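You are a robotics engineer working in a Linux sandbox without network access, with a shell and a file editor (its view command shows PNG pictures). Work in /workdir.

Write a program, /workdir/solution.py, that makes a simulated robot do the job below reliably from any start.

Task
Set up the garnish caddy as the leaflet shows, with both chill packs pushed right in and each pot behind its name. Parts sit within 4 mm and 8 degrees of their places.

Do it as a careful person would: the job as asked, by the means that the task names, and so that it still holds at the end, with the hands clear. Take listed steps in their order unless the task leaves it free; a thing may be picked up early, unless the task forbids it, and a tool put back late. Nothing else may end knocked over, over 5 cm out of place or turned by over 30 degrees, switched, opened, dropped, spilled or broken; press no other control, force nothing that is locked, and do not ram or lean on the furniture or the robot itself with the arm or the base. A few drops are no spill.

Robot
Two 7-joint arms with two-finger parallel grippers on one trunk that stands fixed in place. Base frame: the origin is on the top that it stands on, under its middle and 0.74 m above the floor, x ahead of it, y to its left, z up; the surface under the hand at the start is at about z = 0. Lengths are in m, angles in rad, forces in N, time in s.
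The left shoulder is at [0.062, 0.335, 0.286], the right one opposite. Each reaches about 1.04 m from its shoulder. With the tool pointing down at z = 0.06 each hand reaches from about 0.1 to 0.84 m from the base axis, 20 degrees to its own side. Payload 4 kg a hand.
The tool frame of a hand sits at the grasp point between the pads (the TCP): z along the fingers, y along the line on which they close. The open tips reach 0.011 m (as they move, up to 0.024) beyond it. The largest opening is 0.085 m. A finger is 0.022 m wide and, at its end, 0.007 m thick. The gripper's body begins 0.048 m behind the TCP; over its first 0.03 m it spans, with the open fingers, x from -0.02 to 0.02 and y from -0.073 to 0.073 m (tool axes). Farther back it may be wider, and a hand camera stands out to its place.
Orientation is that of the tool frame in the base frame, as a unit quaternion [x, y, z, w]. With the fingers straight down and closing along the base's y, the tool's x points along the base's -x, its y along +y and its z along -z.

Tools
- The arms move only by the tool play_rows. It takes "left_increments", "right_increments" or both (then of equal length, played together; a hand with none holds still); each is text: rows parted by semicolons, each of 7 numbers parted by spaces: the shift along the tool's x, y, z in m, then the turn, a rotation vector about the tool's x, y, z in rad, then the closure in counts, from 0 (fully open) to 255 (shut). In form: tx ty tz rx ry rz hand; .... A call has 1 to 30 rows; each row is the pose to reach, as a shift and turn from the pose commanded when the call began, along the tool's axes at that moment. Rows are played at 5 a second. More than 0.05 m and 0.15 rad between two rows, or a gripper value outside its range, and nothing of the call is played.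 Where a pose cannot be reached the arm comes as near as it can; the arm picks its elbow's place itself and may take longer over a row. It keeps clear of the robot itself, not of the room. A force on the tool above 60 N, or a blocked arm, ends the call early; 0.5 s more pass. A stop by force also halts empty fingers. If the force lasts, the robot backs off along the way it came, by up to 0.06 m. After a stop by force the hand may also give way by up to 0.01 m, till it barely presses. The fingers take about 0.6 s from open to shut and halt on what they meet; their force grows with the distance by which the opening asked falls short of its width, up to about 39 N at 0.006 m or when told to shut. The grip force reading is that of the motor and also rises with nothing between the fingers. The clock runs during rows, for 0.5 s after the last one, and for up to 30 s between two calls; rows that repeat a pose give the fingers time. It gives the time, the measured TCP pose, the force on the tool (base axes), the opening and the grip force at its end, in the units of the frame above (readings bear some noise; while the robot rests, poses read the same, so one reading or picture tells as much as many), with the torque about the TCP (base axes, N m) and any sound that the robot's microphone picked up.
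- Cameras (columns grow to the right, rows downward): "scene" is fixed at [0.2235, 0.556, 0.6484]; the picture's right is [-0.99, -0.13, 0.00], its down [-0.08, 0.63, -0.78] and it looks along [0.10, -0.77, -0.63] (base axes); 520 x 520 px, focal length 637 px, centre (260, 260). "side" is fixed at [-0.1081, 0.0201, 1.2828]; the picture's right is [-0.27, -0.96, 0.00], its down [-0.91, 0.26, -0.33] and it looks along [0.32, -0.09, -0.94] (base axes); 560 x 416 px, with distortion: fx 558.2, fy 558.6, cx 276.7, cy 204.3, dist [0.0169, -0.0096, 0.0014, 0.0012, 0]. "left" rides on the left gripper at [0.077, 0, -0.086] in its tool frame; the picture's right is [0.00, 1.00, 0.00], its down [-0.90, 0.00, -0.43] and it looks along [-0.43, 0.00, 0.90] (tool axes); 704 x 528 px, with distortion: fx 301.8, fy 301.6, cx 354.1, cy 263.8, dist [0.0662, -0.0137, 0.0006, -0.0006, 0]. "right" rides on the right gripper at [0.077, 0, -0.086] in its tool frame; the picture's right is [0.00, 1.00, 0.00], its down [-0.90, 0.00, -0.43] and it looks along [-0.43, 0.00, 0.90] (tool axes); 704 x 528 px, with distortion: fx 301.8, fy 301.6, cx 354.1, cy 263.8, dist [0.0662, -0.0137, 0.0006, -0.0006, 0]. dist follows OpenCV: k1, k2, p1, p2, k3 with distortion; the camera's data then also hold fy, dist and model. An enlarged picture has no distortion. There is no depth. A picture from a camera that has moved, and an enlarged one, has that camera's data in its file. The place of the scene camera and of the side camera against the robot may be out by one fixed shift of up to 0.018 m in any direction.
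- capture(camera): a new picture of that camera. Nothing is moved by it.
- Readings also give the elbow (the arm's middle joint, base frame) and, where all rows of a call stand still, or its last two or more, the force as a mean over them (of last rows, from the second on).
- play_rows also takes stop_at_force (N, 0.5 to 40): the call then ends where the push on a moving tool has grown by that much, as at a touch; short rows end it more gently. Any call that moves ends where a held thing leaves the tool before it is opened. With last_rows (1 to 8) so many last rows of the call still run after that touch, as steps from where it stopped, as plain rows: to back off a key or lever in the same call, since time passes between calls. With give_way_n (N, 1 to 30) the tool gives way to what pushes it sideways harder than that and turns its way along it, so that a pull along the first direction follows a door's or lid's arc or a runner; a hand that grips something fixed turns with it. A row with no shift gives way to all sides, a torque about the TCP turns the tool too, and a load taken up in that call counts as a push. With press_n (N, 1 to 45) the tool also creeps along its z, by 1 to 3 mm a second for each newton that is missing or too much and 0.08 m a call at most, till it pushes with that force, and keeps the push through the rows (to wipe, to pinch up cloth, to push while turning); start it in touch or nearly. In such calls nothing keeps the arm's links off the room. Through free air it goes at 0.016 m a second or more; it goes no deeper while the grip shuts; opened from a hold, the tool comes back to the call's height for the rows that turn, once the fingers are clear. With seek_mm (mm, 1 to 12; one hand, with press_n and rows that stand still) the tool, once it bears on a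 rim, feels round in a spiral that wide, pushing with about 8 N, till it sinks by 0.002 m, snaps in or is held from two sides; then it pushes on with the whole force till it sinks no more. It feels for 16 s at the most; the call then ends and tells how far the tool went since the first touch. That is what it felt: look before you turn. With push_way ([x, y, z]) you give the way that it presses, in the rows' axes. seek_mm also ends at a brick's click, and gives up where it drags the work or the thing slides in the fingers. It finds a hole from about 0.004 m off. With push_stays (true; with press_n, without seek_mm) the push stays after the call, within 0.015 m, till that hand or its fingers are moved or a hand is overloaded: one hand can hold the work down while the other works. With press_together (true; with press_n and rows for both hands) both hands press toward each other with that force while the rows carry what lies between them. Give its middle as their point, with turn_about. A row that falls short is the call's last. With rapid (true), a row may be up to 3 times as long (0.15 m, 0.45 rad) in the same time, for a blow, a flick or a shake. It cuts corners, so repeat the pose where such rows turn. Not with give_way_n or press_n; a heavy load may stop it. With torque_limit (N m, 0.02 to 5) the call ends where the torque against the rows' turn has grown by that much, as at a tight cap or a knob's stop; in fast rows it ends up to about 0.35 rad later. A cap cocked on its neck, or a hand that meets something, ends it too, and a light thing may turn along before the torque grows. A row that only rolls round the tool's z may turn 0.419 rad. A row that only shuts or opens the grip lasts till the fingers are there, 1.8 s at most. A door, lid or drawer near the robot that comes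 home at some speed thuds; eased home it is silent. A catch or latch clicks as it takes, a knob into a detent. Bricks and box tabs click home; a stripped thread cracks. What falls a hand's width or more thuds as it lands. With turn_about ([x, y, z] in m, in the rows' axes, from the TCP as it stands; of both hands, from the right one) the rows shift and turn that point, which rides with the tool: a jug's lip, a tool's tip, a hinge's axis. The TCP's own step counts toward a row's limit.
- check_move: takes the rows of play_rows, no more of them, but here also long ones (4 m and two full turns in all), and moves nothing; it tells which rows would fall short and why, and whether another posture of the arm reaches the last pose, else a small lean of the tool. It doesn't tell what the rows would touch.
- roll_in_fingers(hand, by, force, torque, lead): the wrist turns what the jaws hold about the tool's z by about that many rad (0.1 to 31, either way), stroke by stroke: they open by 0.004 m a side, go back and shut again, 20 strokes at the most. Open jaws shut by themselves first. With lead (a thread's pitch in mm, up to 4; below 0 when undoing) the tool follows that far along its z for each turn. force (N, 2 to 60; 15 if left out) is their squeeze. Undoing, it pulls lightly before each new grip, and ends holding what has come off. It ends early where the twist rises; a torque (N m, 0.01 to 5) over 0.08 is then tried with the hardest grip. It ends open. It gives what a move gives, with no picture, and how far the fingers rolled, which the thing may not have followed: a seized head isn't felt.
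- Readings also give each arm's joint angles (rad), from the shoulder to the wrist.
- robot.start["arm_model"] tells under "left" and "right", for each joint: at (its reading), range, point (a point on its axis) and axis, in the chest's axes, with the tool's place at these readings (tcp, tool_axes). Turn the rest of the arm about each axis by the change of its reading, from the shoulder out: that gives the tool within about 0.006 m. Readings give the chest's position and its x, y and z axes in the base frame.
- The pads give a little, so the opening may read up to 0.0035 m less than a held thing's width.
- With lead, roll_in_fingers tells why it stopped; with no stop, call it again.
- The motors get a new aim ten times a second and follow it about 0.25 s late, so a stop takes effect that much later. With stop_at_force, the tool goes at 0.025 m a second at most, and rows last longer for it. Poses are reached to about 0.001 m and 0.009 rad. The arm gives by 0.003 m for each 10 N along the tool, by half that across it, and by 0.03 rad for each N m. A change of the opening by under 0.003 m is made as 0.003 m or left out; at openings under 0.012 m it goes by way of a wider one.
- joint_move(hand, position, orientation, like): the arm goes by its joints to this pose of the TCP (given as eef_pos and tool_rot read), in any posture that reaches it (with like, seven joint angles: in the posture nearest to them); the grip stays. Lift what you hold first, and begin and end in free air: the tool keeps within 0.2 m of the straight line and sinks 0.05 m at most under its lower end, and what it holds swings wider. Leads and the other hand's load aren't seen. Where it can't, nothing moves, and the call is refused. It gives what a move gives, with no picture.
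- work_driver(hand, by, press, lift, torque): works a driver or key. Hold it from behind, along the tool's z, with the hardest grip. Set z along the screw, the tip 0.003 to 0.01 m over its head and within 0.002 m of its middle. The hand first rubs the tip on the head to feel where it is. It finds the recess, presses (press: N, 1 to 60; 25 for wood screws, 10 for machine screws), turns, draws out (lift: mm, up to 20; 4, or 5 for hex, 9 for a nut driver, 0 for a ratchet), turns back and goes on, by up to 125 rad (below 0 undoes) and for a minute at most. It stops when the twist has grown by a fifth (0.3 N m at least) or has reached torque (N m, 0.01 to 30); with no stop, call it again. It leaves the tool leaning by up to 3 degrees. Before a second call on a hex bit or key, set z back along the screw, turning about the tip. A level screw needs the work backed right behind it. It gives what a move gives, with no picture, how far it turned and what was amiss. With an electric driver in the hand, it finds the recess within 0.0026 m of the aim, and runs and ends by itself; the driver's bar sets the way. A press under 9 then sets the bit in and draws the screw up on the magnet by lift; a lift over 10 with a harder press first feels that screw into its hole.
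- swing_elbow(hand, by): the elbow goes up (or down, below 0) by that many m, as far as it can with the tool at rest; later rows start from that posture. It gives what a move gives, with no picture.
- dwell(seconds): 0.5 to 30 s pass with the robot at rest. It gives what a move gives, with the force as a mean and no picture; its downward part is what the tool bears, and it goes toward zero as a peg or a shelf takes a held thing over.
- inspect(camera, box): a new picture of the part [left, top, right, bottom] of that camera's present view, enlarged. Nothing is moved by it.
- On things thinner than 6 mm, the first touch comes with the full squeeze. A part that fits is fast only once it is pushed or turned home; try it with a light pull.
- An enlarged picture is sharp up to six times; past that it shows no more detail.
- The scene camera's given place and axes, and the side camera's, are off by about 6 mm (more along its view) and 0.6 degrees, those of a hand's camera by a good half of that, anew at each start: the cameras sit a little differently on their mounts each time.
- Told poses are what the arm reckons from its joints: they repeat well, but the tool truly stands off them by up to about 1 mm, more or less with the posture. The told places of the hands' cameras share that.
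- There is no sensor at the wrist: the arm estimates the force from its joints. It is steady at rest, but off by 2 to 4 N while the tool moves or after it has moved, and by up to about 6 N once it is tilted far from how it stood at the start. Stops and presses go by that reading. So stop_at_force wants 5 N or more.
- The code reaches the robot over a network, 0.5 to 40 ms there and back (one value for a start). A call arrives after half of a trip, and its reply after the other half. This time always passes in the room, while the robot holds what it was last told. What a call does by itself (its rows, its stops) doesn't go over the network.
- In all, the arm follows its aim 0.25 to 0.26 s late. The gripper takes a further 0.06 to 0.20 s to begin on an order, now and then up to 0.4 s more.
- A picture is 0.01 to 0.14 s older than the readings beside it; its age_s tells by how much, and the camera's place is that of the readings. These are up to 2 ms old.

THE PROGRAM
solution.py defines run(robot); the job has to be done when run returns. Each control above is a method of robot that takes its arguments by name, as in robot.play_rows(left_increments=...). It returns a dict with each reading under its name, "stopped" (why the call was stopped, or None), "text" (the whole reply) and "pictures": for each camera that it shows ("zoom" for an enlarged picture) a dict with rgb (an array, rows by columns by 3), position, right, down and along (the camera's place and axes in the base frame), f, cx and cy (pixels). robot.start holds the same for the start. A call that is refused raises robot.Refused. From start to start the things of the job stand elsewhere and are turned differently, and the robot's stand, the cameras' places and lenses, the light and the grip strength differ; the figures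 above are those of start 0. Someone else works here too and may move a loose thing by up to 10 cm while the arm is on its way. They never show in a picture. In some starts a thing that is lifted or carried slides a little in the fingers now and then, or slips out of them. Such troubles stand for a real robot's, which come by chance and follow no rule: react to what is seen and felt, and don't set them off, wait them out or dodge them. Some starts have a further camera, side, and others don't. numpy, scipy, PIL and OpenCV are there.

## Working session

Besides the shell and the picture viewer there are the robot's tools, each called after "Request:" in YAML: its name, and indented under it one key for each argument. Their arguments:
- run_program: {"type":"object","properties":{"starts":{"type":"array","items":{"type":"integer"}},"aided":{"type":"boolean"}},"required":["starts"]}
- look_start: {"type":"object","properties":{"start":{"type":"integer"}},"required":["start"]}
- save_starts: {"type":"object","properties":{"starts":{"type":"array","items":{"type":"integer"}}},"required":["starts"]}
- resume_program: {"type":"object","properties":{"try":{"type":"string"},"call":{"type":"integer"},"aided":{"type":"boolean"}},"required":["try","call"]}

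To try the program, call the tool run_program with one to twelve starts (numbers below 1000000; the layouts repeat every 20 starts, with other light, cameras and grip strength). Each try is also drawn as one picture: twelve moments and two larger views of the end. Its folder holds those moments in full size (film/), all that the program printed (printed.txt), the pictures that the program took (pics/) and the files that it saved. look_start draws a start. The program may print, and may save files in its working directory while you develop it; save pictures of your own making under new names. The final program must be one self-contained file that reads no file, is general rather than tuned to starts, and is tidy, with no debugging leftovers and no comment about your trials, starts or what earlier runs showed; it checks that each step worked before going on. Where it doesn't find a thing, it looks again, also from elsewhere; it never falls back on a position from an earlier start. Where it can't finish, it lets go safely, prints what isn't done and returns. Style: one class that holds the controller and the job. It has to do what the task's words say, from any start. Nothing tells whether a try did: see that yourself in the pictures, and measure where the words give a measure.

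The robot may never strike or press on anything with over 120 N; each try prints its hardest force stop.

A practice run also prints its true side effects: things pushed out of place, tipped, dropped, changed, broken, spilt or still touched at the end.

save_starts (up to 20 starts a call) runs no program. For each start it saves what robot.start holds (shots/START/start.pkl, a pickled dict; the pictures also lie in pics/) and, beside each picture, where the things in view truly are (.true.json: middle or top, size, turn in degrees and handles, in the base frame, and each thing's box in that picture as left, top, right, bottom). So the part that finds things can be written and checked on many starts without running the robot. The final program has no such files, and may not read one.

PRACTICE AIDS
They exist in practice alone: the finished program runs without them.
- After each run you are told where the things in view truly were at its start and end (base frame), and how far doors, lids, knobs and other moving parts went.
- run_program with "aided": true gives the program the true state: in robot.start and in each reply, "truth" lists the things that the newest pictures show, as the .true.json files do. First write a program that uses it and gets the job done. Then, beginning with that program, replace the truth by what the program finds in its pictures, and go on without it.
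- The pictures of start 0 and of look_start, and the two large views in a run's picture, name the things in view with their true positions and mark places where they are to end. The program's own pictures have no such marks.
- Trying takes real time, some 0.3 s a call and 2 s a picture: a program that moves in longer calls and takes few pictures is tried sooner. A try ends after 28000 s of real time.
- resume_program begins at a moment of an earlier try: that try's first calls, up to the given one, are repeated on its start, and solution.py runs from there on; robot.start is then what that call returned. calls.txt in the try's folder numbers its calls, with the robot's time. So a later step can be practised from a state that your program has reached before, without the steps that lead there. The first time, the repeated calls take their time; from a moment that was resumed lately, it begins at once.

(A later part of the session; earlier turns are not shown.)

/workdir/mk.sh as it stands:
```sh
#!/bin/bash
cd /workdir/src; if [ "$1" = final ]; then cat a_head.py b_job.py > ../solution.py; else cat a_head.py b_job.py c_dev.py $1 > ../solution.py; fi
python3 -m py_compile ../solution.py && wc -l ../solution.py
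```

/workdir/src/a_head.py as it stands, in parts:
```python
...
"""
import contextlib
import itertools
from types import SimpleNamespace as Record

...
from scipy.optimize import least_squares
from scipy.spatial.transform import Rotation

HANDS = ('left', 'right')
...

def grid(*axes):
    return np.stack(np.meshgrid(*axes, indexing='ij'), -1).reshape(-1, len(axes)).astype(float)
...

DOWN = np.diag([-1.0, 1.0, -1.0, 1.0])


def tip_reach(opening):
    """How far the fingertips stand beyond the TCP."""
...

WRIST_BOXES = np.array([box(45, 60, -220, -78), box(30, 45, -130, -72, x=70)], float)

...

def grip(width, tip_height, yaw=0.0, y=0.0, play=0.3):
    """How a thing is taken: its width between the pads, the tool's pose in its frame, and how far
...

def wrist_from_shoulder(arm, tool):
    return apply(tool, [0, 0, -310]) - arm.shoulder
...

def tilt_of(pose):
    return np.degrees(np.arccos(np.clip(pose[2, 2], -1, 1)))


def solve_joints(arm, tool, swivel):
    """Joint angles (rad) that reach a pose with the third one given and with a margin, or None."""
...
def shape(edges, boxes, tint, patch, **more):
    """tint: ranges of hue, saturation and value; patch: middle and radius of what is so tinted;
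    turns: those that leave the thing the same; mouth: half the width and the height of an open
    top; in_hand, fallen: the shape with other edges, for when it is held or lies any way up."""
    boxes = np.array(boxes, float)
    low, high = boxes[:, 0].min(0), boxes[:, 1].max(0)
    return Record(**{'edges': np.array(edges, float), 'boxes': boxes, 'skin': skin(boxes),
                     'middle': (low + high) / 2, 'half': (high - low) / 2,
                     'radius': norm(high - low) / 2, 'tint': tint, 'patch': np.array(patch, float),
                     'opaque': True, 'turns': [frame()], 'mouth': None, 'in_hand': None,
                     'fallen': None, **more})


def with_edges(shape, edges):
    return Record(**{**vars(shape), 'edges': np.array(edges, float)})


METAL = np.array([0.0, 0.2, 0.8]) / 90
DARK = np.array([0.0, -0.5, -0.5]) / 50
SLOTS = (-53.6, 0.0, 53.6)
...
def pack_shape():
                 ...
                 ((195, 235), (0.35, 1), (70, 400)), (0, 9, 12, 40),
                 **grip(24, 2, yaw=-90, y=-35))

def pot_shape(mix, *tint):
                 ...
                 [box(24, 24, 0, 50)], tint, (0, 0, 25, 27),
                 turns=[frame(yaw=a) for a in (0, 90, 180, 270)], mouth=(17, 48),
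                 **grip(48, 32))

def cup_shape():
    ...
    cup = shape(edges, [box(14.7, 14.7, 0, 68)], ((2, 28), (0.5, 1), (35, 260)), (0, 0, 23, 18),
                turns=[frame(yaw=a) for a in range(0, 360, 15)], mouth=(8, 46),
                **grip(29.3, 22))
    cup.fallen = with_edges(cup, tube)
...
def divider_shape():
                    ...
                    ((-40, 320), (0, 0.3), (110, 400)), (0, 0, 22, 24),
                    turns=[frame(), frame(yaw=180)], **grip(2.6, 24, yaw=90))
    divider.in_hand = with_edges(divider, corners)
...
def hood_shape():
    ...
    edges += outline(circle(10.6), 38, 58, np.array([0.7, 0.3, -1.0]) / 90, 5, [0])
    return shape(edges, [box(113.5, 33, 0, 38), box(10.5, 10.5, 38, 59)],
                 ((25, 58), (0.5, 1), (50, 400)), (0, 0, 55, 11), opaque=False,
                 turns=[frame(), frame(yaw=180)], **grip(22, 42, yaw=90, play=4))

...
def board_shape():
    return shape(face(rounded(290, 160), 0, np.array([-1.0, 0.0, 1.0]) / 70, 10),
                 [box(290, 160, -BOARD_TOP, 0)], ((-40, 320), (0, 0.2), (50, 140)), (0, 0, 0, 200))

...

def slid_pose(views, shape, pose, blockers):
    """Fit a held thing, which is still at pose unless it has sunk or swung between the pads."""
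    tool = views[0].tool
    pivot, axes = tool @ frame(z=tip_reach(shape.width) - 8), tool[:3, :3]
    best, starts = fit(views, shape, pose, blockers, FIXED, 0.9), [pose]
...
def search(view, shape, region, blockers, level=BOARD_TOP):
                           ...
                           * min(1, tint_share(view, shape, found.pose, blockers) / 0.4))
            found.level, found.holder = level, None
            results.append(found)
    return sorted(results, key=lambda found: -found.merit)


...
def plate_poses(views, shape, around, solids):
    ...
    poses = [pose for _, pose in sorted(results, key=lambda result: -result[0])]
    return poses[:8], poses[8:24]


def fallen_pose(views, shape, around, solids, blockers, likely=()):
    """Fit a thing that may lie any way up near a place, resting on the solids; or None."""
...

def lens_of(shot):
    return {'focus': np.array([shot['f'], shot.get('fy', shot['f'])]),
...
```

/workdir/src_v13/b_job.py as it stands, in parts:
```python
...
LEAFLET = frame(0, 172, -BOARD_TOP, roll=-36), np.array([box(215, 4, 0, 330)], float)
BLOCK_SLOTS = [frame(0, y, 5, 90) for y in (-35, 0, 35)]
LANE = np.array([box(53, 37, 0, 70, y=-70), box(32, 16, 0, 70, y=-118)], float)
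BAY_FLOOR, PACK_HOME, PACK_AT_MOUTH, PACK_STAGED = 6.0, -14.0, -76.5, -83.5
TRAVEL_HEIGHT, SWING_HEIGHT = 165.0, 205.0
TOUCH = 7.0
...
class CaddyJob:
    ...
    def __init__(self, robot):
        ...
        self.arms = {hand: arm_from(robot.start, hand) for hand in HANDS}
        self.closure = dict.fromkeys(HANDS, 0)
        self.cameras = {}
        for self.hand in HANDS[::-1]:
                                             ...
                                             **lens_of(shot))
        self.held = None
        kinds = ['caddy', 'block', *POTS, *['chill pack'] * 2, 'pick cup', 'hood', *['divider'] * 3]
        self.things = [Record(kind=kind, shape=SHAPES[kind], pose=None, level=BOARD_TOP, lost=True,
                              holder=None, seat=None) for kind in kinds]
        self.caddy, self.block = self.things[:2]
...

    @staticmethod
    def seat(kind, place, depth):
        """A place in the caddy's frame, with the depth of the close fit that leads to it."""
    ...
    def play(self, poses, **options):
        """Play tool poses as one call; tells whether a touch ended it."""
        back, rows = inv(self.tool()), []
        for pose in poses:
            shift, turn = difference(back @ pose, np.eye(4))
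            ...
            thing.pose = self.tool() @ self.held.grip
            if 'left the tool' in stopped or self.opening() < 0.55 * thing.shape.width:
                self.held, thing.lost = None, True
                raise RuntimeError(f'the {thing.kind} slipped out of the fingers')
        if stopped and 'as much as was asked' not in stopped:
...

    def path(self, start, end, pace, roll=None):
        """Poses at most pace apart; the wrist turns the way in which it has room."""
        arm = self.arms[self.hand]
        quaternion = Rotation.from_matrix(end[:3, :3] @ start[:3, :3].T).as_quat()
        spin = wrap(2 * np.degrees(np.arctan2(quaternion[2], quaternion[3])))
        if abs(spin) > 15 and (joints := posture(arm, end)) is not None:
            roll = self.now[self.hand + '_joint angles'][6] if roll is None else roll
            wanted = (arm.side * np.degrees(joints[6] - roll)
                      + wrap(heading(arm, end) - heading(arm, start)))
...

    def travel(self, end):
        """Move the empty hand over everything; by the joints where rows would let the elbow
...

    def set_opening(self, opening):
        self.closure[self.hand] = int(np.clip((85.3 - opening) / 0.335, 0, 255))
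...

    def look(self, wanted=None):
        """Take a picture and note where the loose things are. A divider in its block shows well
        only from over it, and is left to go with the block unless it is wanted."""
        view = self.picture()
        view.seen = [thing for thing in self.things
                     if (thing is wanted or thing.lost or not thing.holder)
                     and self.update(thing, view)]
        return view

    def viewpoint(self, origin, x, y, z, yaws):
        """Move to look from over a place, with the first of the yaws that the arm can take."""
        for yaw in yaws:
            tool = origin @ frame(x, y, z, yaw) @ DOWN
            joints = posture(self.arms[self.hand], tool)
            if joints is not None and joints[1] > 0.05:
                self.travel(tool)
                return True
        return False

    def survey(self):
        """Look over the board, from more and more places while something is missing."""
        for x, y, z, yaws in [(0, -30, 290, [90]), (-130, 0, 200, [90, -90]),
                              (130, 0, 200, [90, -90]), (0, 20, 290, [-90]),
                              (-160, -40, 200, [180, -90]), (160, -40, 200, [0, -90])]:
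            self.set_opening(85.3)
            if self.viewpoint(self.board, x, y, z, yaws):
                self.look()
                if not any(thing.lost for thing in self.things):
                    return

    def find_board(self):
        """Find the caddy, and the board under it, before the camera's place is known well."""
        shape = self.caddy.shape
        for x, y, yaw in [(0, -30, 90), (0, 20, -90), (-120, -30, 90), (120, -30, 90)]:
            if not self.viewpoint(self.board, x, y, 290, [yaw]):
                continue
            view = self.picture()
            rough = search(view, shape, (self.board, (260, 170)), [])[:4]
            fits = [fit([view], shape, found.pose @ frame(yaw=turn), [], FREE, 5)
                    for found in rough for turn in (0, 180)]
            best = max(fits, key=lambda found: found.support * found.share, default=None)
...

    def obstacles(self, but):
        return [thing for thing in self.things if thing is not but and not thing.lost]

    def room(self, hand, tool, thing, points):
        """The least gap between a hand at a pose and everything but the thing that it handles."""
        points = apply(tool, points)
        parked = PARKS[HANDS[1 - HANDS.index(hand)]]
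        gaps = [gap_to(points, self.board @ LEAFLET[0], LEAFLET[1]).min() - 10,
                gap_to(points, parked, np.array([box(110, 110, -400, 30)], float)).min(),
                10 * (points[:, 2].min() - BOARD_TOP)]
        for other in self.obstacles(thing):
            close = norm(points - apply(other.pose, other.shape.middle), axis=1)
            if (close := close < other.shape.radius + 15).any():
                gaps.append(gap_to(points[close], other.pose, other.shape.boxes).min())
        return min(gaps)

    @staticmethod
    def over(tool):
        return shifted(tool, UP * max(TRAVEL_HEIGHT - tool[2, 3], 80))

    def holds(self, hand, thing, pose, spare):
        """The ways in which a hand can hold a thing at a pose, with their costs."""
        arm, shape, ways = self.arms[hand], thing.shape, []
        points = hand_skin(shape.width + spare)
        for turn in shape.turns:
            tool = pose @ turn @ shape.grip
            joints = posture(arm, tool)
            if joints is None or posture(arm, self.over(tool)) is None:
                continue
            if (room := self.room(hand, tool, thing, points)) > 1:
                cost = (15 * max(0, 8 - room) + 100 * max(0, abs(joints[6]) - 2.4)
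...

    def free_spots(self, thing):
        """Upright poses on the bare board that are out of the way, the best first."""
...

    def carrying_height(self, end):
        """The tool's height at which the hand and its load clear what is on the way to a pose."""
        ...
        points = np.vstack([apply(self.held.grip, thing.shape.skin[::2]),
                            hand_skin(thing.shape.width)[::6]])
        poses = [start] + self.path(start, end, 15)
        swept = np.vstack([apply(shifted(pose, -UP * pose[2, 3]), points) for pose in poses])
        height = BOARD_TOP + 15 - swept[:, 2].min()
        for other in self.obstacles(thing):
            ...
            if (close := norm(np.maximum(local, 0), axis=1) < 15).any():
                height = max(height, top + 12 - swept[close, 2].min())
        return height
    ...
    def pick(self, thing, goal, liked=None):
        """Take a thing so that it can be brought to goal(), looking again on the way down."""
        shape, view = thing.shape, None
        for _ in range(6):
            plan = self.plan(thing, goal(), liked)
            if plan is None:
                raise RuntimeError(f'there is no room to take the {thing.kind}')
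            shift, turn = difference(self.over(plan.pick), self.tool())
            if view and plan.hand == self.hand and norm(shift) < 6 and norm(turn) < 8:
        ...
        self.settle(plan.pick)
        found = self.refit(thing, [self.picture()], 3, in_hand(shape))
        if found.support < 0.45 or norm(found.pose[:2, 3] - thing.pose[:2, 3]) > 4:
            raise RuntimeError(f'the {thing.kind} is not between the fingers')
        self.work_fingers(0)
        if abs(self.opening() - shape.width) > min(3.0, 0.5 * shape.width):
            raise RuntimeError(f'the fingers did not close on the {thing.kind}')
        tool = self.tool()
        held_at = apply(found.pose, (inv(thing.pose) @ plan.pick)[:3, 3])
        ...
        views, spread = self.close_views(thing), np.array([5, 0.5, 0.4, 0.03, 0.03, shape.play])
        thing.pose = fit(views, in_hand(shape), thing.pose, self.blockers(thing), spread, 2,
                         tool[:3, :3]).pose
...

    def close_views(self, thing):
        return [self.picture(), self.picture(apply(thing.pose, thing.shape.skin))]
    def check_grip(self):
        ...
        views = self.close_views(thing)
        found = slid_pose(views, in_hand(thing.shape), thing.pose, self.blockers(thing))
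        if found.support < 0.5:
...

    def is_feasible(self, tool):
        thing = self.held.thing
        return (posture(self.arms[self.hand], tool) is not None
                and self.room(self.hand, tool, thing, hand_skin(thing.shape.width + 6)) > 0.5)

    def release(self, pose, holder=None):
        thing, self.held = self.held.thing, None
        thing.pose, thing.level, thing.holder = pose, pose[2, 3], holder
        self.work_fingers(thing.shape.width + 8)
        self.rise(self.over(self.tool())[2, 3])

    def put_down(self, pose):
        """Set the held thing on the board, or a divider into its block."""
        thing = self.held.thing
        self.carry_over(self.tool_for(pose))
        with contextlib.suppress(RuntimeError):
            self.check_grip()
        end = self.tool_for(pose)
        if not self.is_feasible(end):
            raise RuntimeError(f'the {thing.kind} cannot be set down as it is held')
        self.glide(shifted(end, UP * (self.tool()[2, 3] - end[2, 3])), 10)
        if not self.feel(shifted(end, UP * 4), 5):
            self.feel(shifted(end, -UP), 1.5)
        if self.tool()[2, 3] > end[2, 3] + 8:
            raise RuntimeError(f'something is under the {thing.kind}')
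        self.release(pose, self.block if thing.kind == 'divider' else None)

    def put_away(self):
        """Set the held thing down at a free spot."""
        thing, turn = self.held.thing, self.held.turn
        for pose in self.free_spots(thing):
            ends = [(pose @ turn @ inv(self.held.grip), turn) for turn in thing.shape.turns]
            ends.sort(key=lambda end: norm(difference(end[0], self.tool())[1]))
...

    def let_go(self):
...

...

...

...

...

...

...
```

```bash
cd /workdir/tmp && cat > e36.py <<'E'
from ed import Ed
e=Ed('a_head.py')
e.rep("import contextlib\n","import contextlib\nimport functools\n")
e.rep("from scipy.spatial.transform import Rotation\n","from scipy.spatial.distance import cdist\nfrom scipy.spatial.transform import Rotation\n")
e.cut("def tilt_of(pose):","def solve_joints","")
e.rep('''def grid(*axes):''','''def tilt_of(pose):
    return np.degrees(np.arccos(np.clip(pose[2, 2], -1, 1)))


def grid(*axes):''')
e.cut("WRIST_BOXES =","def grip(",'''WRIST_BOXES = np.array([box(45, 60, -220, -78), box(48, 48, -350, -220),
                        box(25, 45, -130, -76, x=66), box(8, 45, -130, -92, x=94)], float)


@functools.cache
def hand_skin(opening):
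    return np.vstack([skin(finger_boxes(opening), 5), skin(WRIST_BOXES, 20)])


@functools.cache
def hand_corners(width):
    """The corners of a hand that is shut on a width, and of one that is opened from it."""
    return skin([*finger_boxes(width), *finger_boxes(width + SPARE), *WRIST_BOXES], 999)


def pinch(width, half_x, half_z, **place):
    """Two opposite faces: their distance, and the plane between them, with y across it."""
    return Record(width=width, place=frame(**place), half=np.array([half_x, 0, half_z]))


def pinching_tools(shape, pose, floor):
    """Tool poses that take a thing by two faces from above, the fingertips at most touching the
    floor. Those of one family differ by no more than a shift."""
    for faces, angle in itertools.product(shape.pinches, range(0, 360, 15)):
        plane = pose @ faces.place
        if abs(plane[2, 1]) > 0.7 or tilt_of(plane @ frame(pitch=angle) @ DOWN) > MOST_LEAN:
            continue
        tip, upward = tip_reach(faces.width), UP - plane[2, 1] * plane[:3, 1]
        dense = grid(np.linspace(-1, 1, 15), [0], np.linspace(-1, 1, 61)) * faces.half
        anchors = grid(np.linspace(-1, 1, 5), [0], np.linspace(-1, 1, 5))
        anchors = np.unique(anchors * np.maximum(faces.half - 6, 0), axis=0)
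        for anchor, depth, yaw in itertools.product(anchors, (4, 10), (0, 180)):
            tool = plane @ frame(*anchor, pitch=angle) @ frame(z=depth - tip, yaw=yaw)
            sunk = -least_gap(apply(tool, hand_corners(faces.width)), [floor]).min()
            tool = shifted(tool, upward / upward[2] * max(0, sunk))
            x, _, z = apply(inv(tool) @ plane, dense).T
            touched = (np.abs(x) < 11) & (z < tip) & (z > tip - 35)
            area = 4 * faces.half[0] * faces.half[2] * touched.mean()
            gap = gap_to(apply(pose, shape.skin), tool, finger_boxes(faces.width + SPARE)).min()
            if area > 4 and gap > 2:
                lever = apply(plane, dense[touched].mean(0)) - apply(pose, shape.patch[:3])
                yield Record(tool=tool, grip=inv(tool) @ pose, width=faces.width,
                             family=(id(faces), angle, yaw), room=None,
                             cost=400 / np.sqrt(min(area, 200)) + norm(lever))


''')
e.rep("DOWN = np.diag([-1.0, 1.0, -1.0, 1.0])\n","DOWN = np.diag([-1.0, 1.0, -1.0, 1.0])\nSPARE = 8.0\nMOST_LEAN = 63.0\n")
e.rep('''def wrist_from_shoulder(''','''def links(arm, joints):
    """Points along the middle of an arm."""
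    tool, points, _ = arm_at(arm, joints)
    return np.vstack(np.linspace(points, np.vstack([points[1:], tool[:3, 3]]), 6))


def wrist_from_shoulder(''')
e.cut('''    """tint: ranges of hue''','''def with_edges''','''    """tint: ranges of hue, saturation and value; patch: middle and radius of what is so tinted;
    turns, stands: the turns about the vertical, and the others, that leave the thing the same;
    lies: its poses on a side; mouth: half the width and the height of an open top; in_hand,
    fallen: the shape with other edges, for when it is held or lies any way up."""
    boxes = np.array(boxes, float)
    low, high = boxes[:, 0].min(0), boxes[:, 1].max(0)
    return Record(**{'edges': np.array(edges, float), 'boxes': boxes, 'skin': skin(boxes),
                     'middle': (low + high) / 2, 'half': (high - low) / 2,
                     'radius': norm(high - low) / 2, 'tint': tint, 'patch': np.array(patch, float),
                     'opaque': True, 'turns': [frame()], 'stands': [frame()], 'lies': [],
                     'pinches': [], 'mouth': None, 'in_hand': None, 'fallen': None, **more})


def on_sides(height, turns):
    return {'turns': turns, 'lies': [frame(-25, 0, height, pitch=90) @ turn for turn in turns]}


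''')
e.rep('''                 **grip(24, 2, yaw=-90, y=-35))''','''                 pinches=[pinch(24, 12, 8, y=-31, z=8, yaw=90), pinch(62, 43, 8, y=12, z=8)],
                 **grip(24, 2, yaw=-90, y=-35))''')
e.rep('''                 turns=[frame(yaw=a) for a in (0, 90, 180, 270)], mouth=(17, 48),
                 **grip(48, 32))''','''                 pinches=[pinch(48, 19.5, 25, z=25, yaw=a) for a in (0, 90)], mouth=(17, 48),
                 **on_sides(24, [frame(yaw=a) for a in (0, 90, 180, 270)]), **grip(48, 32))''')
e.rep('''                turns=[frame(yaw=a) for a in range(0, 360, 15)], mouth=(8, 46),
                **grip(29.3, 22))''','''                skin=np.array([[x, y, z] for x, y in circle(14.7) for z in range(0, 69, 4)]),
                pinches=[pinch(29.3, 2, 23, z=23, yaw=a) for a in range(0, 180, 15)], mouth=(8, 46),
                **on_sides(14.7, [frame(yaw=a) for a in range(0, 360, 15)]), **grip(29.3, 22))''')
e.rep('''                    turns=[frame(), frame(yaw=180)], **grip(2.6, 24, yaw=90))''','''                    pinches=[pinch(2.6, 29, 22, z=22, yaw=90), pinch(58, 1.3, 22, z=22),
                             pinch(44, 1.3, 29, z=22, roll=90)],
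                    stands=[frame(), frame(z=44, roll=180)],
                    **on_sides(1.3, [frame(), frame(yaw=180)]), **grip(2.6, 24, yaw=90))''')
e.rep('''    return shape(edges, [box(113.5, 33, 0, 38), box(10.5, 10.5, 38, 59)],
                 ((25, 58), (0.5, 1), (50, 400)), (0, 0, 55, 11), opaque=False,
''','''    boxes = walls(113.5, 33, 3, 0, 38) + [box(113.5, 33, 35, 38), box(10.5, 10.5, 38, 59)]
    return shape(edges, boxes, ((25, 58), (0.5, 1), (50, 400)), (0, 0, 55, 11), opaque=False,
                 pinches=[pinch(22, 4, 9, z=50, yaw=a) for a in (0, 90)],
''')
e.rep("[box(290, 160, -BOARD_TOP, 0)]","[box(290, 160, -99, 0)]")
e.rep('''def slid_pose(views, shape, pose, blockers):''','''def slid_pose(views, shape, pose, blockers):''')
e.rep("frame(z=tip_reach(shape.width) - 8)","frame(z=tip_reach(views[0].opening) - 8)")
e.rep('''            found.level, found.holder = level, None
            results.append(found)
''','''            found.level, found.holder = level, None
            if not shape.mouth or openness([view], shape, found.pose, blockers) >= OPEN:
                results.append(found)
''')
e.cut("def fallen_pose(","def lens_of",'''def fallen_pose(views, shape, around, solids, blockers, likely):
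    """Fit a thing that may lie any way up near a place, resting on the solids; or None.
    The likely poses are tried first."""
    look, best = shape.fallen or shape, Record(merit=0)
    core = np.vstack([(low + high) / 2 + grid(*[np.linspace(-1, 1, 7)] * 3)
                      * np.maximum((high - low) / 2 - 2, 0) for low, high in shape.boxes])

    def judge(pose):
        found = fit(views, look, pose, blockers, LOOSE, 5)
        inner, outer = (least_gap(apply(found.pose, part), solids) for part in (core, shape.skin))
        found.merit = (found.support * min(1, found.share / 0.6) - np.clip(-inner, 0, 2).mean()
                       - 0.08 * max(0, outer.min() - 3)
                       - norm(found.pose[:2, 3] - around[:2]) / 1500)
        return found

    rough = plate_poses if shape is SHAPES['divider'] else lump_poses
    for poses in itertools.chain([likely], rough(views, look, around, solids)):
        best = max([best, *map(judge, poses)], key=lambda found: found.merit)
        if best.merit > 0.88:
            break
    if best.merit < 0.5:
        return None
    if shape.mouth:
        return max(best.pose, best.pose @ frame(z=2 * shape.patch[2], pitch=180),
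                   key=lambda pose: openness(views, shape, pose, blockers))
    return min((best.pose @ stand for stand in shape.stands), key=tilt_of)


''')
e.rep('''    return poses[:8], poses[8:24]
''','''    yield poses[:8]
    yield poses[8:24]
''')
e.save()

e=Ed('b_job.py')
e.rep('''BLOCK_SLOTS =''','''POST = frame(), np.array([box(50, 45, 0, 700, x=20)], float)
BLOCK_SLOTS =''')
e.rep('''        self.closure = dict.fromkeys(HANDS, 0)
''','''        self.parked = {hand: links(arm, posture(arm, PARKS[hand])) for hand, arm in self.arms.items()}
        self.closure = dict.fromkeys(HANDS, 0)
''')
e.rep('''        self.held = None
        kinds''','''        self.held, self.pinches_tried = None, []
        kinds''')
e.rep("holder=None, seat=None) for kind in kinds]","askew=False, holder=None, seat=None) for kind in kinds]")
e.rep('''        back, rows = inv(self.tool()), []
''','''        back, rows = inv(self.tool()), []
''')
e.rep('''0.55 * thing.shape.width:
                self.held, thing.lost = None, True
''','''0.55 * self.held.width:
                self.held, thing.lost, thing.askew = None, True, True
''')
e.rep('''    def path(self, start, end, pace, roll=None):''','''    def path(self, start, end, pace):''')
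e.rep('''        arm = self.arms[self.hand]
        quaternion = Rotation.from_matrix(end[:3, :3] @ start[:3, :3].T).as_quat()
        spin = wrap(2 * np.degrees(np.arctan2(quaternion[2], quaternion[3])))
''','''        arm, spin = self.arms[self.hand], spin_of(end, start)
''')
e.rep("            roll = self.now[self.hand + '_joint angles'][6] if roll is None else roll\n","            roll = self.now[self.hand + '_joint angles'][6]\n")
e.cut("    def travel(self, end):","    def set_opening",'''    def travel(self, end, joints=None):
        """Move the empty hand over everything; by the joints, to a posture like the given one,
        where rows would let the elbow wander or have done so."""
        high = self.high(end)
        if joints is None:
            joints = posture(self.arms[self.hand], high)
        if joints is not None:
            change = np.abs(joints - self.now[self.hand + '_joint angles'])
            if change[0] + 1.5 * change[2] > 0.55 or change[4] > 0.5 or change[6] > 1.2:
                self.rise(SWING_HEIGHT)
                with contextlib.suppress(self.robot.Refused):
                    self.now = self.robot.joint_move(
                        hand=self.hand, position=(high[:3, 3] / 1000).tolist(), like=joints.tolist(),
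                        orientation=Rotation.from_matrix(high[:3, :3]).as_quat().tolist())
        self.rise(TRAVEL_HEIGHT - 10)
        shift, turn = difference(end, self.tool())
        if norm(shift) > 1.5 or norm(turn) > 1:
            self.glide(end, rest=2)

    @staticmethod
    def high(tool):
        return shifted(tool, UP * max(0, SWING_HEIGHT - tool[2, 3]))

''')
e.cut("    def look(self, wanted=None):","    def survey",'''    def look(self, wanted=None):
        """Take a picture and note where the loose, upright things are. A divider shows well only
        from over it; like what sits in the caddy, it is left alone unless it is wanted."""
        view = self.picture()
        view.seen = [thing for thing in self.things if not thing.askew
                     and (thing is wanted or thing.lost
                          or not (thing.holder or thing.kind == 'divider'))
                     and self.update(thing, view)]
        return view

    def can_look(self, hand, tool):
        joints = self.reach(hand, tool)
        return joints is not None and joints[1] > 0.05 and self.room(tool, None, 85) > 5

    def viewpoint(self, origin, x, y, z, yaws):
        """Move to look from over a place, with the first of the yaws that the arm can take."""
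        for yaw in yaws:
            if self.can_look(self.hand, tool := origin @ frame(x, y, z, yaw) @ DOWN):
                self.travel(tool)
                return True
        return False

    def views_round(self, place):
        """Views of a place from over it and from all sides, by the hand that gets more of them."""
        stands = {hand: [] for hand in HANDS}
        for hand, (way, away, height) in itertools.product(
                HANDS, [(0, 40, 205), (270, 130, 170), (0, 130, 170), (90, 130, 170),
                        (180, 130, 170)]):
            eye = frame(*place[:2], height, way) @ frame(away)
            tools = (eye @ frame(yaw=180 + yaw) @ frame(77) @ DOWN for yaw in (0, 40, -40, 75, -75))
            stands[hand] += itertools.islice((t for t in tools if self.can_look(hand, t)), 1)
        self.take_hand(max(HANDS, key=lambda hand: len(stands[hand]) + 1.5 * (hand == self.hand)))
        views = []
        for tool in stands[self.hand]:
            self.set_opening(85.3)
            self.travel(tool)
            views.append(self.look())
        return views

    def hunt(self, thing):
        """Find a thing that may lie any way up: near its last place, or else anywhere."""
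        shape, likely = thing.shape, []
        thing.lost = thing.askew = True
        places = list(apply(self.board, grid([-200, 0, 200], [-90, 70], [0])))
        if thing.pose is not None:
            likely, last = [thing.pose], apply(thing.pose, shape.middle)
            places = [last] + sorted(places, key=lambda place: norm(place - last))
        if thing.kind == 'divider' and not self.block.lost:
            likely += [self.block.pose @ slot for slot in BLOCK_SLOTS]
        for place in places:
            for _ in range(2):
                views = self.views_round(place)
                pose = None if len(views) < 3 else fallen_pose(
                    views, shape, place, self.solids(thing) + [self.floor()],
                    self.blockers(thing), likely)
                if pose is None:
                    break
                place, before, likely = apply(pose, shape.middle), place, [pose] + likely
                if norm((place - before)[:2]) < 70:
                    return self.note_rest(thing, pose)
        raise RuntimeError(f'the {thing.kind} is not to be seen')

    def note_rest(self, thing, pose):
        """Note the pose in which a thing was found, and whether it stands as things are taken."""
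        shape, holder = thing.shape, None
        thing.askew = tilt_of(pose) > 1.5 + np.degrees(3 / shape.radius)
        upright = frame(*apply(pose, shape.middle), yaw_of(pose)) @ frame(*-shape.middle)
        for slot in BLOCK_SLOTS if thing.kind == 'divider' and not self.block.lost else []:
            across, along, height = (inv(self.block.pose @ slot) @ upright)[:3, 3]
            if abs(across) < 3 and abs(along) < 15 and abs(height) < 4 and tilt_of(pose) < 11:
                upright, holder = self.block.pose @ slot @ frame(y=along), self.block
                thing.askew = False
        if not thing.askew:
            pose = upright
        lowest = apply(pose, shape.skin)[:, 2].min()
        for level in (0, BOARD_TOP, BOARD_TOP + 20):
            if abs(lowest - level) < 2.8 and not (holder or thing.askew and level > BOARD_TOP):
                pose = shifted(pose, UP * (level - lowest))
        thing.pose, thing.level, thing.holder, thing.lost = pose, pose[2, 3], holder, False

''')
e.cut("    def obstacles(self, but):","    @staticmethod\n    def over",'''    def obstacles(self, but):
        return [thing for thing in self.things if thing is not but and not thing.lost]

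    def solids(self, but):
        return [(thing.pose, thing.shape.boxes) for thing in self.obstacles(but)]

    def floor(self):
        return self.board, SHAPES['board'].boxes

    def reach(self, hand, tool):
        """Joint angles that bring a hand to a pose clear of the other, parked arm; or None."""
        arm, other = self.arms[hand], self.parked[HANDS[1 - HANDS.index(hand)]]
        joints = posture(arm, tool)
        return joints if joints is not None and cdist(links(arm, joints), other).min() > 165 else None

    def room(self, tool, thing, opening):
        """The least gap between a hand and everything but the thing that it handles. It may just
        touch the board or the table."""
        points = apply(tool, hand_skin(opening))
        gaps = [gap_to(points, self.board @ LEAFLET[0], LEAFLET[1]).min() - 10,
                gap_to(points, *POST).min(), points[:, 1].min() - WALL - 20,
                5 + 10 * least_gap(points, [self.floor()]).min()]
        for other in self.obstacles(thing):
            close = norm(points - apply(other.pose, other.shape.middle), axis=1)
            if (close := close < other.shape.radius + 15).any():
                gaps.append(gap_to(points[close], other.pose, other.shape.boxes).min())
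        return min(gaps)

''')
e.rep('''        points = hand_skin(shape.width + spare)
        for turn in shape.turns:
            tool = pose @ turn @ shape.grip
            joints = posture(arm, tool)
            if joints is None or posture(arm, self.over(tool)) is None:
                continue
            if (room := self.room(hand, tool, thing, points)) > 1:''','''        for turn in shape.turns:
            tool = pose @ turn @ shape.grip
            joints = self.reach(hand, tool)
            if joints is None or self.reach(hand, self.over(tool)) is None:
                continue
            if (room := self.room(tool, thing, shape.width + spare)) > 1:''')
e.cut("    def free_spots(self, thing):","    def carrying_height",'''    def free_spots(self, thing, rest):
        """Poses on the bare board, out of the way, at which a thing rests so; with their costs."""
        solids = self.solids(thing) + [(self.board @ LEAFLET[0], LEAFLET[1])]
        solids += [(self.caddy.pose @ frame(seat.place[0, 3]), LANE)
                   for seat in self.seats[:2] if not seat.thing]
        cells = apply(self.board, grid(np.arange(-285, 286, 5), np.arange(-155, 156, 5), [5, 33, 55]))
        gaps = np.min([gap_to(cells, *solid) for solid in solids], axis=0).reshape(115, 63, 3).min(-1)
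        gaps[[0, -1]] = gaps[:, [0, -1]] = 0
        places = grid(np.arange(-260, 261, 20), np.arange(-130, 131, 20), [0])
        spots = []
        for yaw in range(0, 360, 30):
            points = places[:, None] + apply(frame(yaw=yaw) @ rest, thing.shape.skin[::5])
            index = np.clip(np.round(points[..., :2] / 5).astype(int) + [57, 31], 0, [114, 62])
            for place, gap in zip(places, gaps[index[..., 0], index[..., 1]].min(1)):
                if gap > 8:
                    pose = self.board @ shifted(frame(yaw=yaw) @ rest, place)
                    cost = 0.5 * norm(pose[:2, 3] - thing.pose[:2, 3]) + 8 * max(0, 50 - gap)
                    spots.append(Record(pose=pose, cost=cost))
        return spots

    @staticmethod
    def landing(hold, pose):
        """The tool's pose that puts a thing at a pose on the board, or as low as the hand gets."""
        tool = pose @ inv(hold.grip)
        lowest = apply(tool, hand_corners(hold.width))[:, 2].min()
        return shifted(tool, UP * max(0, BOARD_TOP - lowest))

    def landing_cost(self, hold, rest):
        """How awkward it is to set a thing down as it is held, to rest so; None if it can't be.
        A thing that is to lie may be let go a little over the board."""
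        pose = shifted(rest, UP * BOARD_TOP)
        tool = self.landing(hold, pose)
        lean, drop = tilt_of(tool @ DOWN), (tool @ hold.grip)[2, 3] - pose[2, 3]
        if lean < MOST_LEAN and abs(tool[2, 1]) < 0.3 and drop <= (9 if abs(rest[2, 2]) < 0.5 else 0.1):
            return 0.5 * lean + 200 * abs(tool[2, 1]) + 8 * drop
        return None

    def landings(self, hand, thing, hold, spots):
        """Those of the spots at which a hand can set a thing down as it is held, best first."""
        spots = sorted(spots, key=lambda spot: spot.cost)[:600]
        spots.sort(key=lambda spot: spot.cost + 0.6 * abs(spin_of(spot.pose @ inv(hold.grip), hold.tool)))
        for spot in spots[:200]:
            tool = self.landing(hold, spot.pose)
            if (self.room(tool, thing, hold.width + SPARE) > 4
                    and self.reach(hand, tool) is not None
                    and self.reach(hand, self.over(tool)) is not None):
                yield spot.pose

    def way_out(self, thing, pose, may_lie=True):
        """A hand, a pinch and a free spot by which a thing at a pose comes to stand where it is
        easily taken, or else to lie where it can be stood up next; or None."""
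        holds = [hold for hold in pinching_tools(thing.shape, pose, self.floor())
                 if all(norm(np.concatenate(difference(hold.tool, tried))) > 4
                        for tried in self.pinches_tried)]
        for rests in [thing.shape.stands, thing.shape.lies][:1 + may_lie]:
            spots, options, spent = {}, [], set()
            for hold, (index, rest) in itertools.product(holds, enumerate(rests)):
                if (cost := self.landing_cost(hold, rest)) is not None:
                    cost += hold.cost + 0.7 * tilt_of(hold.tool @ DOWN)
                    options += [(cost + 40 * (hand != self.hand), hand, hold, index) for hand in HANDS]
            for _, hand, hold, index in sorted(options, key=lambda option: option[0]):
                if (hand, hold.family, index) in spent:
                    continue
                ready = hold.tool @ frame(z=-50)
                if hold.room is None:
                    hold.room = min(self.room(tool, thing, hold.width + SPARE)
                                    for tool in (hold.tool, ready))
                if hold.room < 1:
                    continue
                spent.add((hand, hold.family, index))
                joints = self.reach(hand, hold.tool)
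                if joints is None or self.reach(hand, self.high(ready)) is None:
                    continue
                if index not in spots:
                    spots[index] = self.free_spots(thing, rests[index])
                for goal in itertools.islice(self.landings(hand, thing, hold, spots[index]), 3):
                    if self.leads_on(thing, goal):
                        return Record(**vars(hold), hand=hand, joints=joints, ready=ready, goal=goal)
        return None

    def leads_on(self, thing, pose):
        """Whether the work can go on with a thing at a pose."""
        pose = min((pose @ stand for stand in thing.shape.stands), key=tilt_of)
        if tilt_of(pose) < 1:
            return any(self.holds(hand, thing, pose, 12) for hand in HANDS)
        return self.way_out(thing, pose, may_lie=False) is not None

''')
e.rep("hand_skin(thing.shape.width)[::6]])","hand_skin(self.held.width)[::6]])")
e.rep("height = BOARD_TOP + 15 - swept[:, 2].min()","height = BOARD_TOP + CLEARANCE - swept[:, 2].min()")
e.rep("top + 12 - swept[close, 2].min())","top + CLEARANCE - swept[close, 2].min())")
e.rep("TRAVEL_HEIGHT, SWING_HEIGHT = 165.0, 205.0","TRAVEL_HEIGHT, SWING_HEIGHT, CLEARANCE = 165.0, 205.0, 18.0")
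e.rep('''                raise RuntimeError(f'there is no room to take the {thing.kind}')
''','''                self.make_room(thing, goal())
                view = None
                continue
''')
e.rep('''        shape, view = thing.shape, None
        for _ in range(6):''','''        shape, look, view = thing.shape, thing.shape.in_hand or thing.shape, None
        for _ in range(8):''')
e.rep("3, in_hand(shape))","3, look)")
e.rep('''        self.work_fingers(0)
        if abs(self.opening() - shape.width) > min(3.0, 0.5 * shape.width):
            raise RuntimeError(f'the fingers did not close on the {thing.kind}')
''','''        self.shut_on(thing, shape.width)
''')
e.cut("        thing.pose = fit(views, in_hand(shape)","    def close_views",'''        thing.pose = fit(views, look, thing.pose, self.blockers(thing), spread, 2, tool[:3, :3]).pose
        thing.holder = None
        self.held = Record(thing=thing, grip=inv(tool) @ thing.pose, turn=plan.turn,
                           width=shape.width, look=look)

    def shut_on(self, thing, width):
        self.work_fingers(0)
        if abs(self.opening() - width) > min(3.0, 0.5 * width):
            thing.askew = thing.holder is not self.caddy
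            raise RuntimeError(f'the fingers did not close on the {thing.kind}')

    def move_out(self, thing, way):
        """Take a thing by any pinch and set it down at a free spot."""
        look = thing.shape.fallen or thing.shape
        self.take_hand(way.hand)
        self.rise(TRAVEL_HEIGHT - 10)
        self.set_opening(way.width + SPARE)
        self.travel(self.high(way.ready), way.joints)
        self.glide(shifted(way.ready, UP * 40), 25)
        self.feel(way.ready, 5)
        found = fit(self.close_views(thing), look, thing.pose, self.blockers(thing),
                    np.array([1, 2, 0.3, 0.3, 0.3, 0.3]), 4, way.tool[:3, :3])
        thing.askew = True
        if found.support < 0.45:
            raise RuntimeError(f'the {thing.kind} is not where it was')
        self.pinches_tried.append(way.tool)
        shift = way.tool[:3, :2] @ (inv(way.tool) @ found.pose - way.grip)[:2, 3] * [1, 1, 0]
        end = shifted(way.tool, shift)
        self.settle(shifted(way.ready, shift))
        if self.feel(end, 4) and norm(difference(end, self.tool())[0]) > 3:
            raise RuntimeError(f'the fingers met something by the {thing.kind}')
        self.shut_on(thing, way.width)
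        thing.holder = None
        self.held = Record(thing=thing, grip=inv(self.tool()) @ shifted(thing.pose, shift),
                           turn=frame(), width=way.width, look=look)
        self.put_down(way.goal)

    def make_room(self, thing, goal=None):
        """Move out a thing that cannot be taken as it lies, or what keeps the hand from it."""
        points = apply(thing.pose, thing.shape.skin)
        gaps = {id(other): gap_to(points, other.pose, other.shape.boxes).min()
                for other in self.obstacles(thing) if other.shape.pinches and not other.holder}
        others = sorted((other for other in self.things if id(other) in gaps),
                        key=lambda other: gaps[id(other)])
        culprits = []
        for other in [] if goal is None else others:
            other.lost = True
            culprits += [other] * bool(self.plan(thing, goal))
            other.lost = False
        for other in culprits + [thing] + [other for other in others if gaps[id(other)] < 50]:
            if way := self.way_out(other, other.pose):
                self.move_out(other, way)
                return self.hunt(other)
        raise RuntimeError(f'there is no room to take the {thing.kind}')

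    def set_right(self):
        """Find what may have fallen, and stand it up."""
        for thing in self.things:
            if thing.askew:
                self.hunt(thing)
        for _ in range(5):
            if askew := [thing for thing in self.things if thing.askew]:
                self.make_room(askew[0])
        if any(thing.askew for thing in self.things):
            raise RuntimeError('something does not stay upright')

''')
e.rep("slid_pose(views, in_hand(thing.shape), thing.pose","slid_pose(views, self.held.look, thing.pose")
e.cut("    def is_feasible(self, tool):","    # ------------------------------------------------------------ the steps",'''    def is_feasible(self, tool):
        return (self.reach(self.hand, tool) is not None
                and self.room(tool, self.held.thing, self.held.width + 6) > 0.5)

    def release(self, pose, holder=None):
        held, self.held = self.held, None
        held.thing.pose, held.thing.level, held.thing.holder = pose, pose[2, 3], holder
        self.work_fingers(held.width + SPARE)
        self.rise(self.over(self.tool())[2, 3])

    def put_down(self, pose):
        """Set the held thing on the board."""
        thing = self.held.thing
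        pose = pose @ self.held.turn
        self.held.turn = frame()
        self.carry_over(self.landing(self.held, pose))
        with contextlib.suppress(RuntimeError):
            self.check_grip()
        end = self.landing(self.held, pose)
        if not self.is_feasible(end):
            raise RuntimeError(f'the {thing.kind} cannot be set down as it is held')
        self.glide(shifted(end, UP * max(10, self.tool()[2, 3] - end[2, 3])), 10)
        if not self.feel(shifted(end, UP * 4), 5):
            self.feel(shifted(end, -UP), 1.5)
        thing.askew |= self.tool()[2, 3] > end[2, 3] + 6 or tilt_of(pose) > 1
        self.release(pose)

    def put_away(self):
        """Set the held thing down at a free spot, upright if that can be done."""
        held = self.held
        held.tool, held.turn = self.tool(), frame()
        for rest in held.thing.shape.stands + held.thing.shape.lies:
            if self.landing_cost(held, rest) is not None:
                spots = self.free_spots(held.thing, rest)
                for pose in self.landings(self.hand, held.thing, held, spots):
                    return self.put_down(pose)
        raise RuntimeError(f'there is no spot for the {held.thing.kind}')

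    def let_go(self):
        """Lower the held thing till it touches whatever is under it."""
        thing, tool = self.held.thing, self.tool()
        self.held, thing.lost, thing.askew = None, True, True
        self.feel(shifted(tool, UP * (15 - tool[2, 3])), 3)

''')
e.cut("    def sits_in(self","    def lower_into",'''    def sits_in(self, thing, seat, views):
        """Whether the views show a thing in a seat; if so, notes that."""
        goal = self.caddy.pose @ seat.place
        turn = min(thing.shape.turns, key=lambda t: norm(difference(goal @ t, thing.pose)[1]))
        goal = goal @ turn
        found = fit(views, thing.shape, goal, self.blockers(thing), np.array([3, 3, 2, 2, 2, 3]), 4)
        shift, turn = difference(found.pose, goal)
        if found.support > 0.5 and norm(shift) < 3.2 and norm(turn) < 5:
            thing.pose, thing.level, seat.thing = found.pose, goal[2, 3], thing
        return seat.thing is thing

    def confirm(self, thing, seat):
        """See that a thing sits right: from over it, or else from all round."""
        if not (self.sits_in(thing, seat, [self.look(), self.picture(apply(thing.pose, thing.shape.skin))])
                or self.sits_in(thing, seat, self.views_round(thing.pose[:3, 3]))):
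            thing.askew = thing.kind != 'chill pack'
            raise RuntimeError(f'the {thing.kind} is not seen in its place')

''')
e.rep('''            if (hasattr(thing.shape, 'grip') and not thing.seat
                    and gap_to(apply(thing.pose, thing.shape.skin), lane, LANE).min() < 3):
                self.set_aside(thing)''','''            if (thing.shape.pinches and not thing.holder
                    and gap_to(apply(thing.pose, thing.shape.skin), lane, LANE).min() < 3):
                self.make_room(thing)''')
e.rep('''            if offset()[1, 3] > PACK_HOME - 2:
''','''            if offset()[1, 3] > PACK_HOME - 4:
                self.glide(self.tool_for(goal(PACK_HOME + 0.8, height + change)), 1.5, rest=1)
''')
e.cut("        loose = [thing for thing in self.things\n","    def free_hand",'''        loose = [thing for thing in self.things if thing.kind == seat.kind
                 and not any(other.thing is thing for other in self.seats)]
        if all(thing.lost for thing in loose):
            self.hunt(loose[0])
            return
        goal = self.caddy.pose @ seat.place
        thing = min((thing for thing in loose if not thing.lost), key=lambda thing: (
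            thing.holder is self.block, norm(thing.pose[:2, 3] - goal[:2, 3])))
        (self.slide_in if seat.kind == 'chill pack' else self.lower_into)(thing, seat)

''')
e.rep("askew=False, holder=None, seat=None)","askew=False, holder=None)")
e.cut("    def run(self):","        if undone :=",'''    def park(self):
        with contextlib.suppress(RuntimeError, self.robot.Refused):
            self.travel(PARKS[self.hand])

    def run(self):
        for self.hand in HANDS[::-1]:
            self.park()
        unsure, trouble = True, None
        while seat := next((seat for seat in self.seats if not seat.thing), None):
            if seat.tries == 8:
                break
            seat.tries += 1
            try:
                self.take_hand(self.hand)
                self.set_right()
                if unsure or any(thing.lost for thing in self.things):
                    self.survey()
                unsure = False
                self.fill(seat)
            except (RuntimeError, self.robot.Refused) as error:
                unsure, trouble = True, error
                self.free_hand()
        self.park()
''')
e.save()
E
python3 e36.py && cd .. && ./mk.sh final && grep -n "in_hand(\|\.seat\b\|swing_to\|set_aside\|scan(view" solution.py; python3 -m pyflakes solution.py 2>/dev/null | head
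```

```text
1761 ../solution.py
598:def scan(views, shape, poses, shifts, blockers, width):
627:            starts += [start for _, start in scan(views[:1], shape, poses, shifts, blockers, 1.2)[:2]]
715:        yield [pose for _, pose in scan(views, shape, poses, shifts, [], 3)[:5]]
885:            [self.seat('chill pack', frame(x, PACK_HOME, BAY_FLOOR), 0) for x in BAYS[::-1]]
886:            + [self.seat('divider', frame(x, 0, 28), 28) for x in SLOTS[::-1]]
887:            + [self.seat(kind, None, 44) for kind in POTS]
888:            + [self.seat('pick cup', frame(RING, 0, 6), 18), self.seat('hood', frame(z=50.3), 22)])
1070:            for _, pose in scan(view, thing.shape, [pose], shifts, blockers, 1.4):
1205:                board = scan(view, SHAPES['board'], poses, shifts, [], 6)[0][1]
1225:            for _, rough in scan(view, shape, [pose], shifts, blockers, 2):
```

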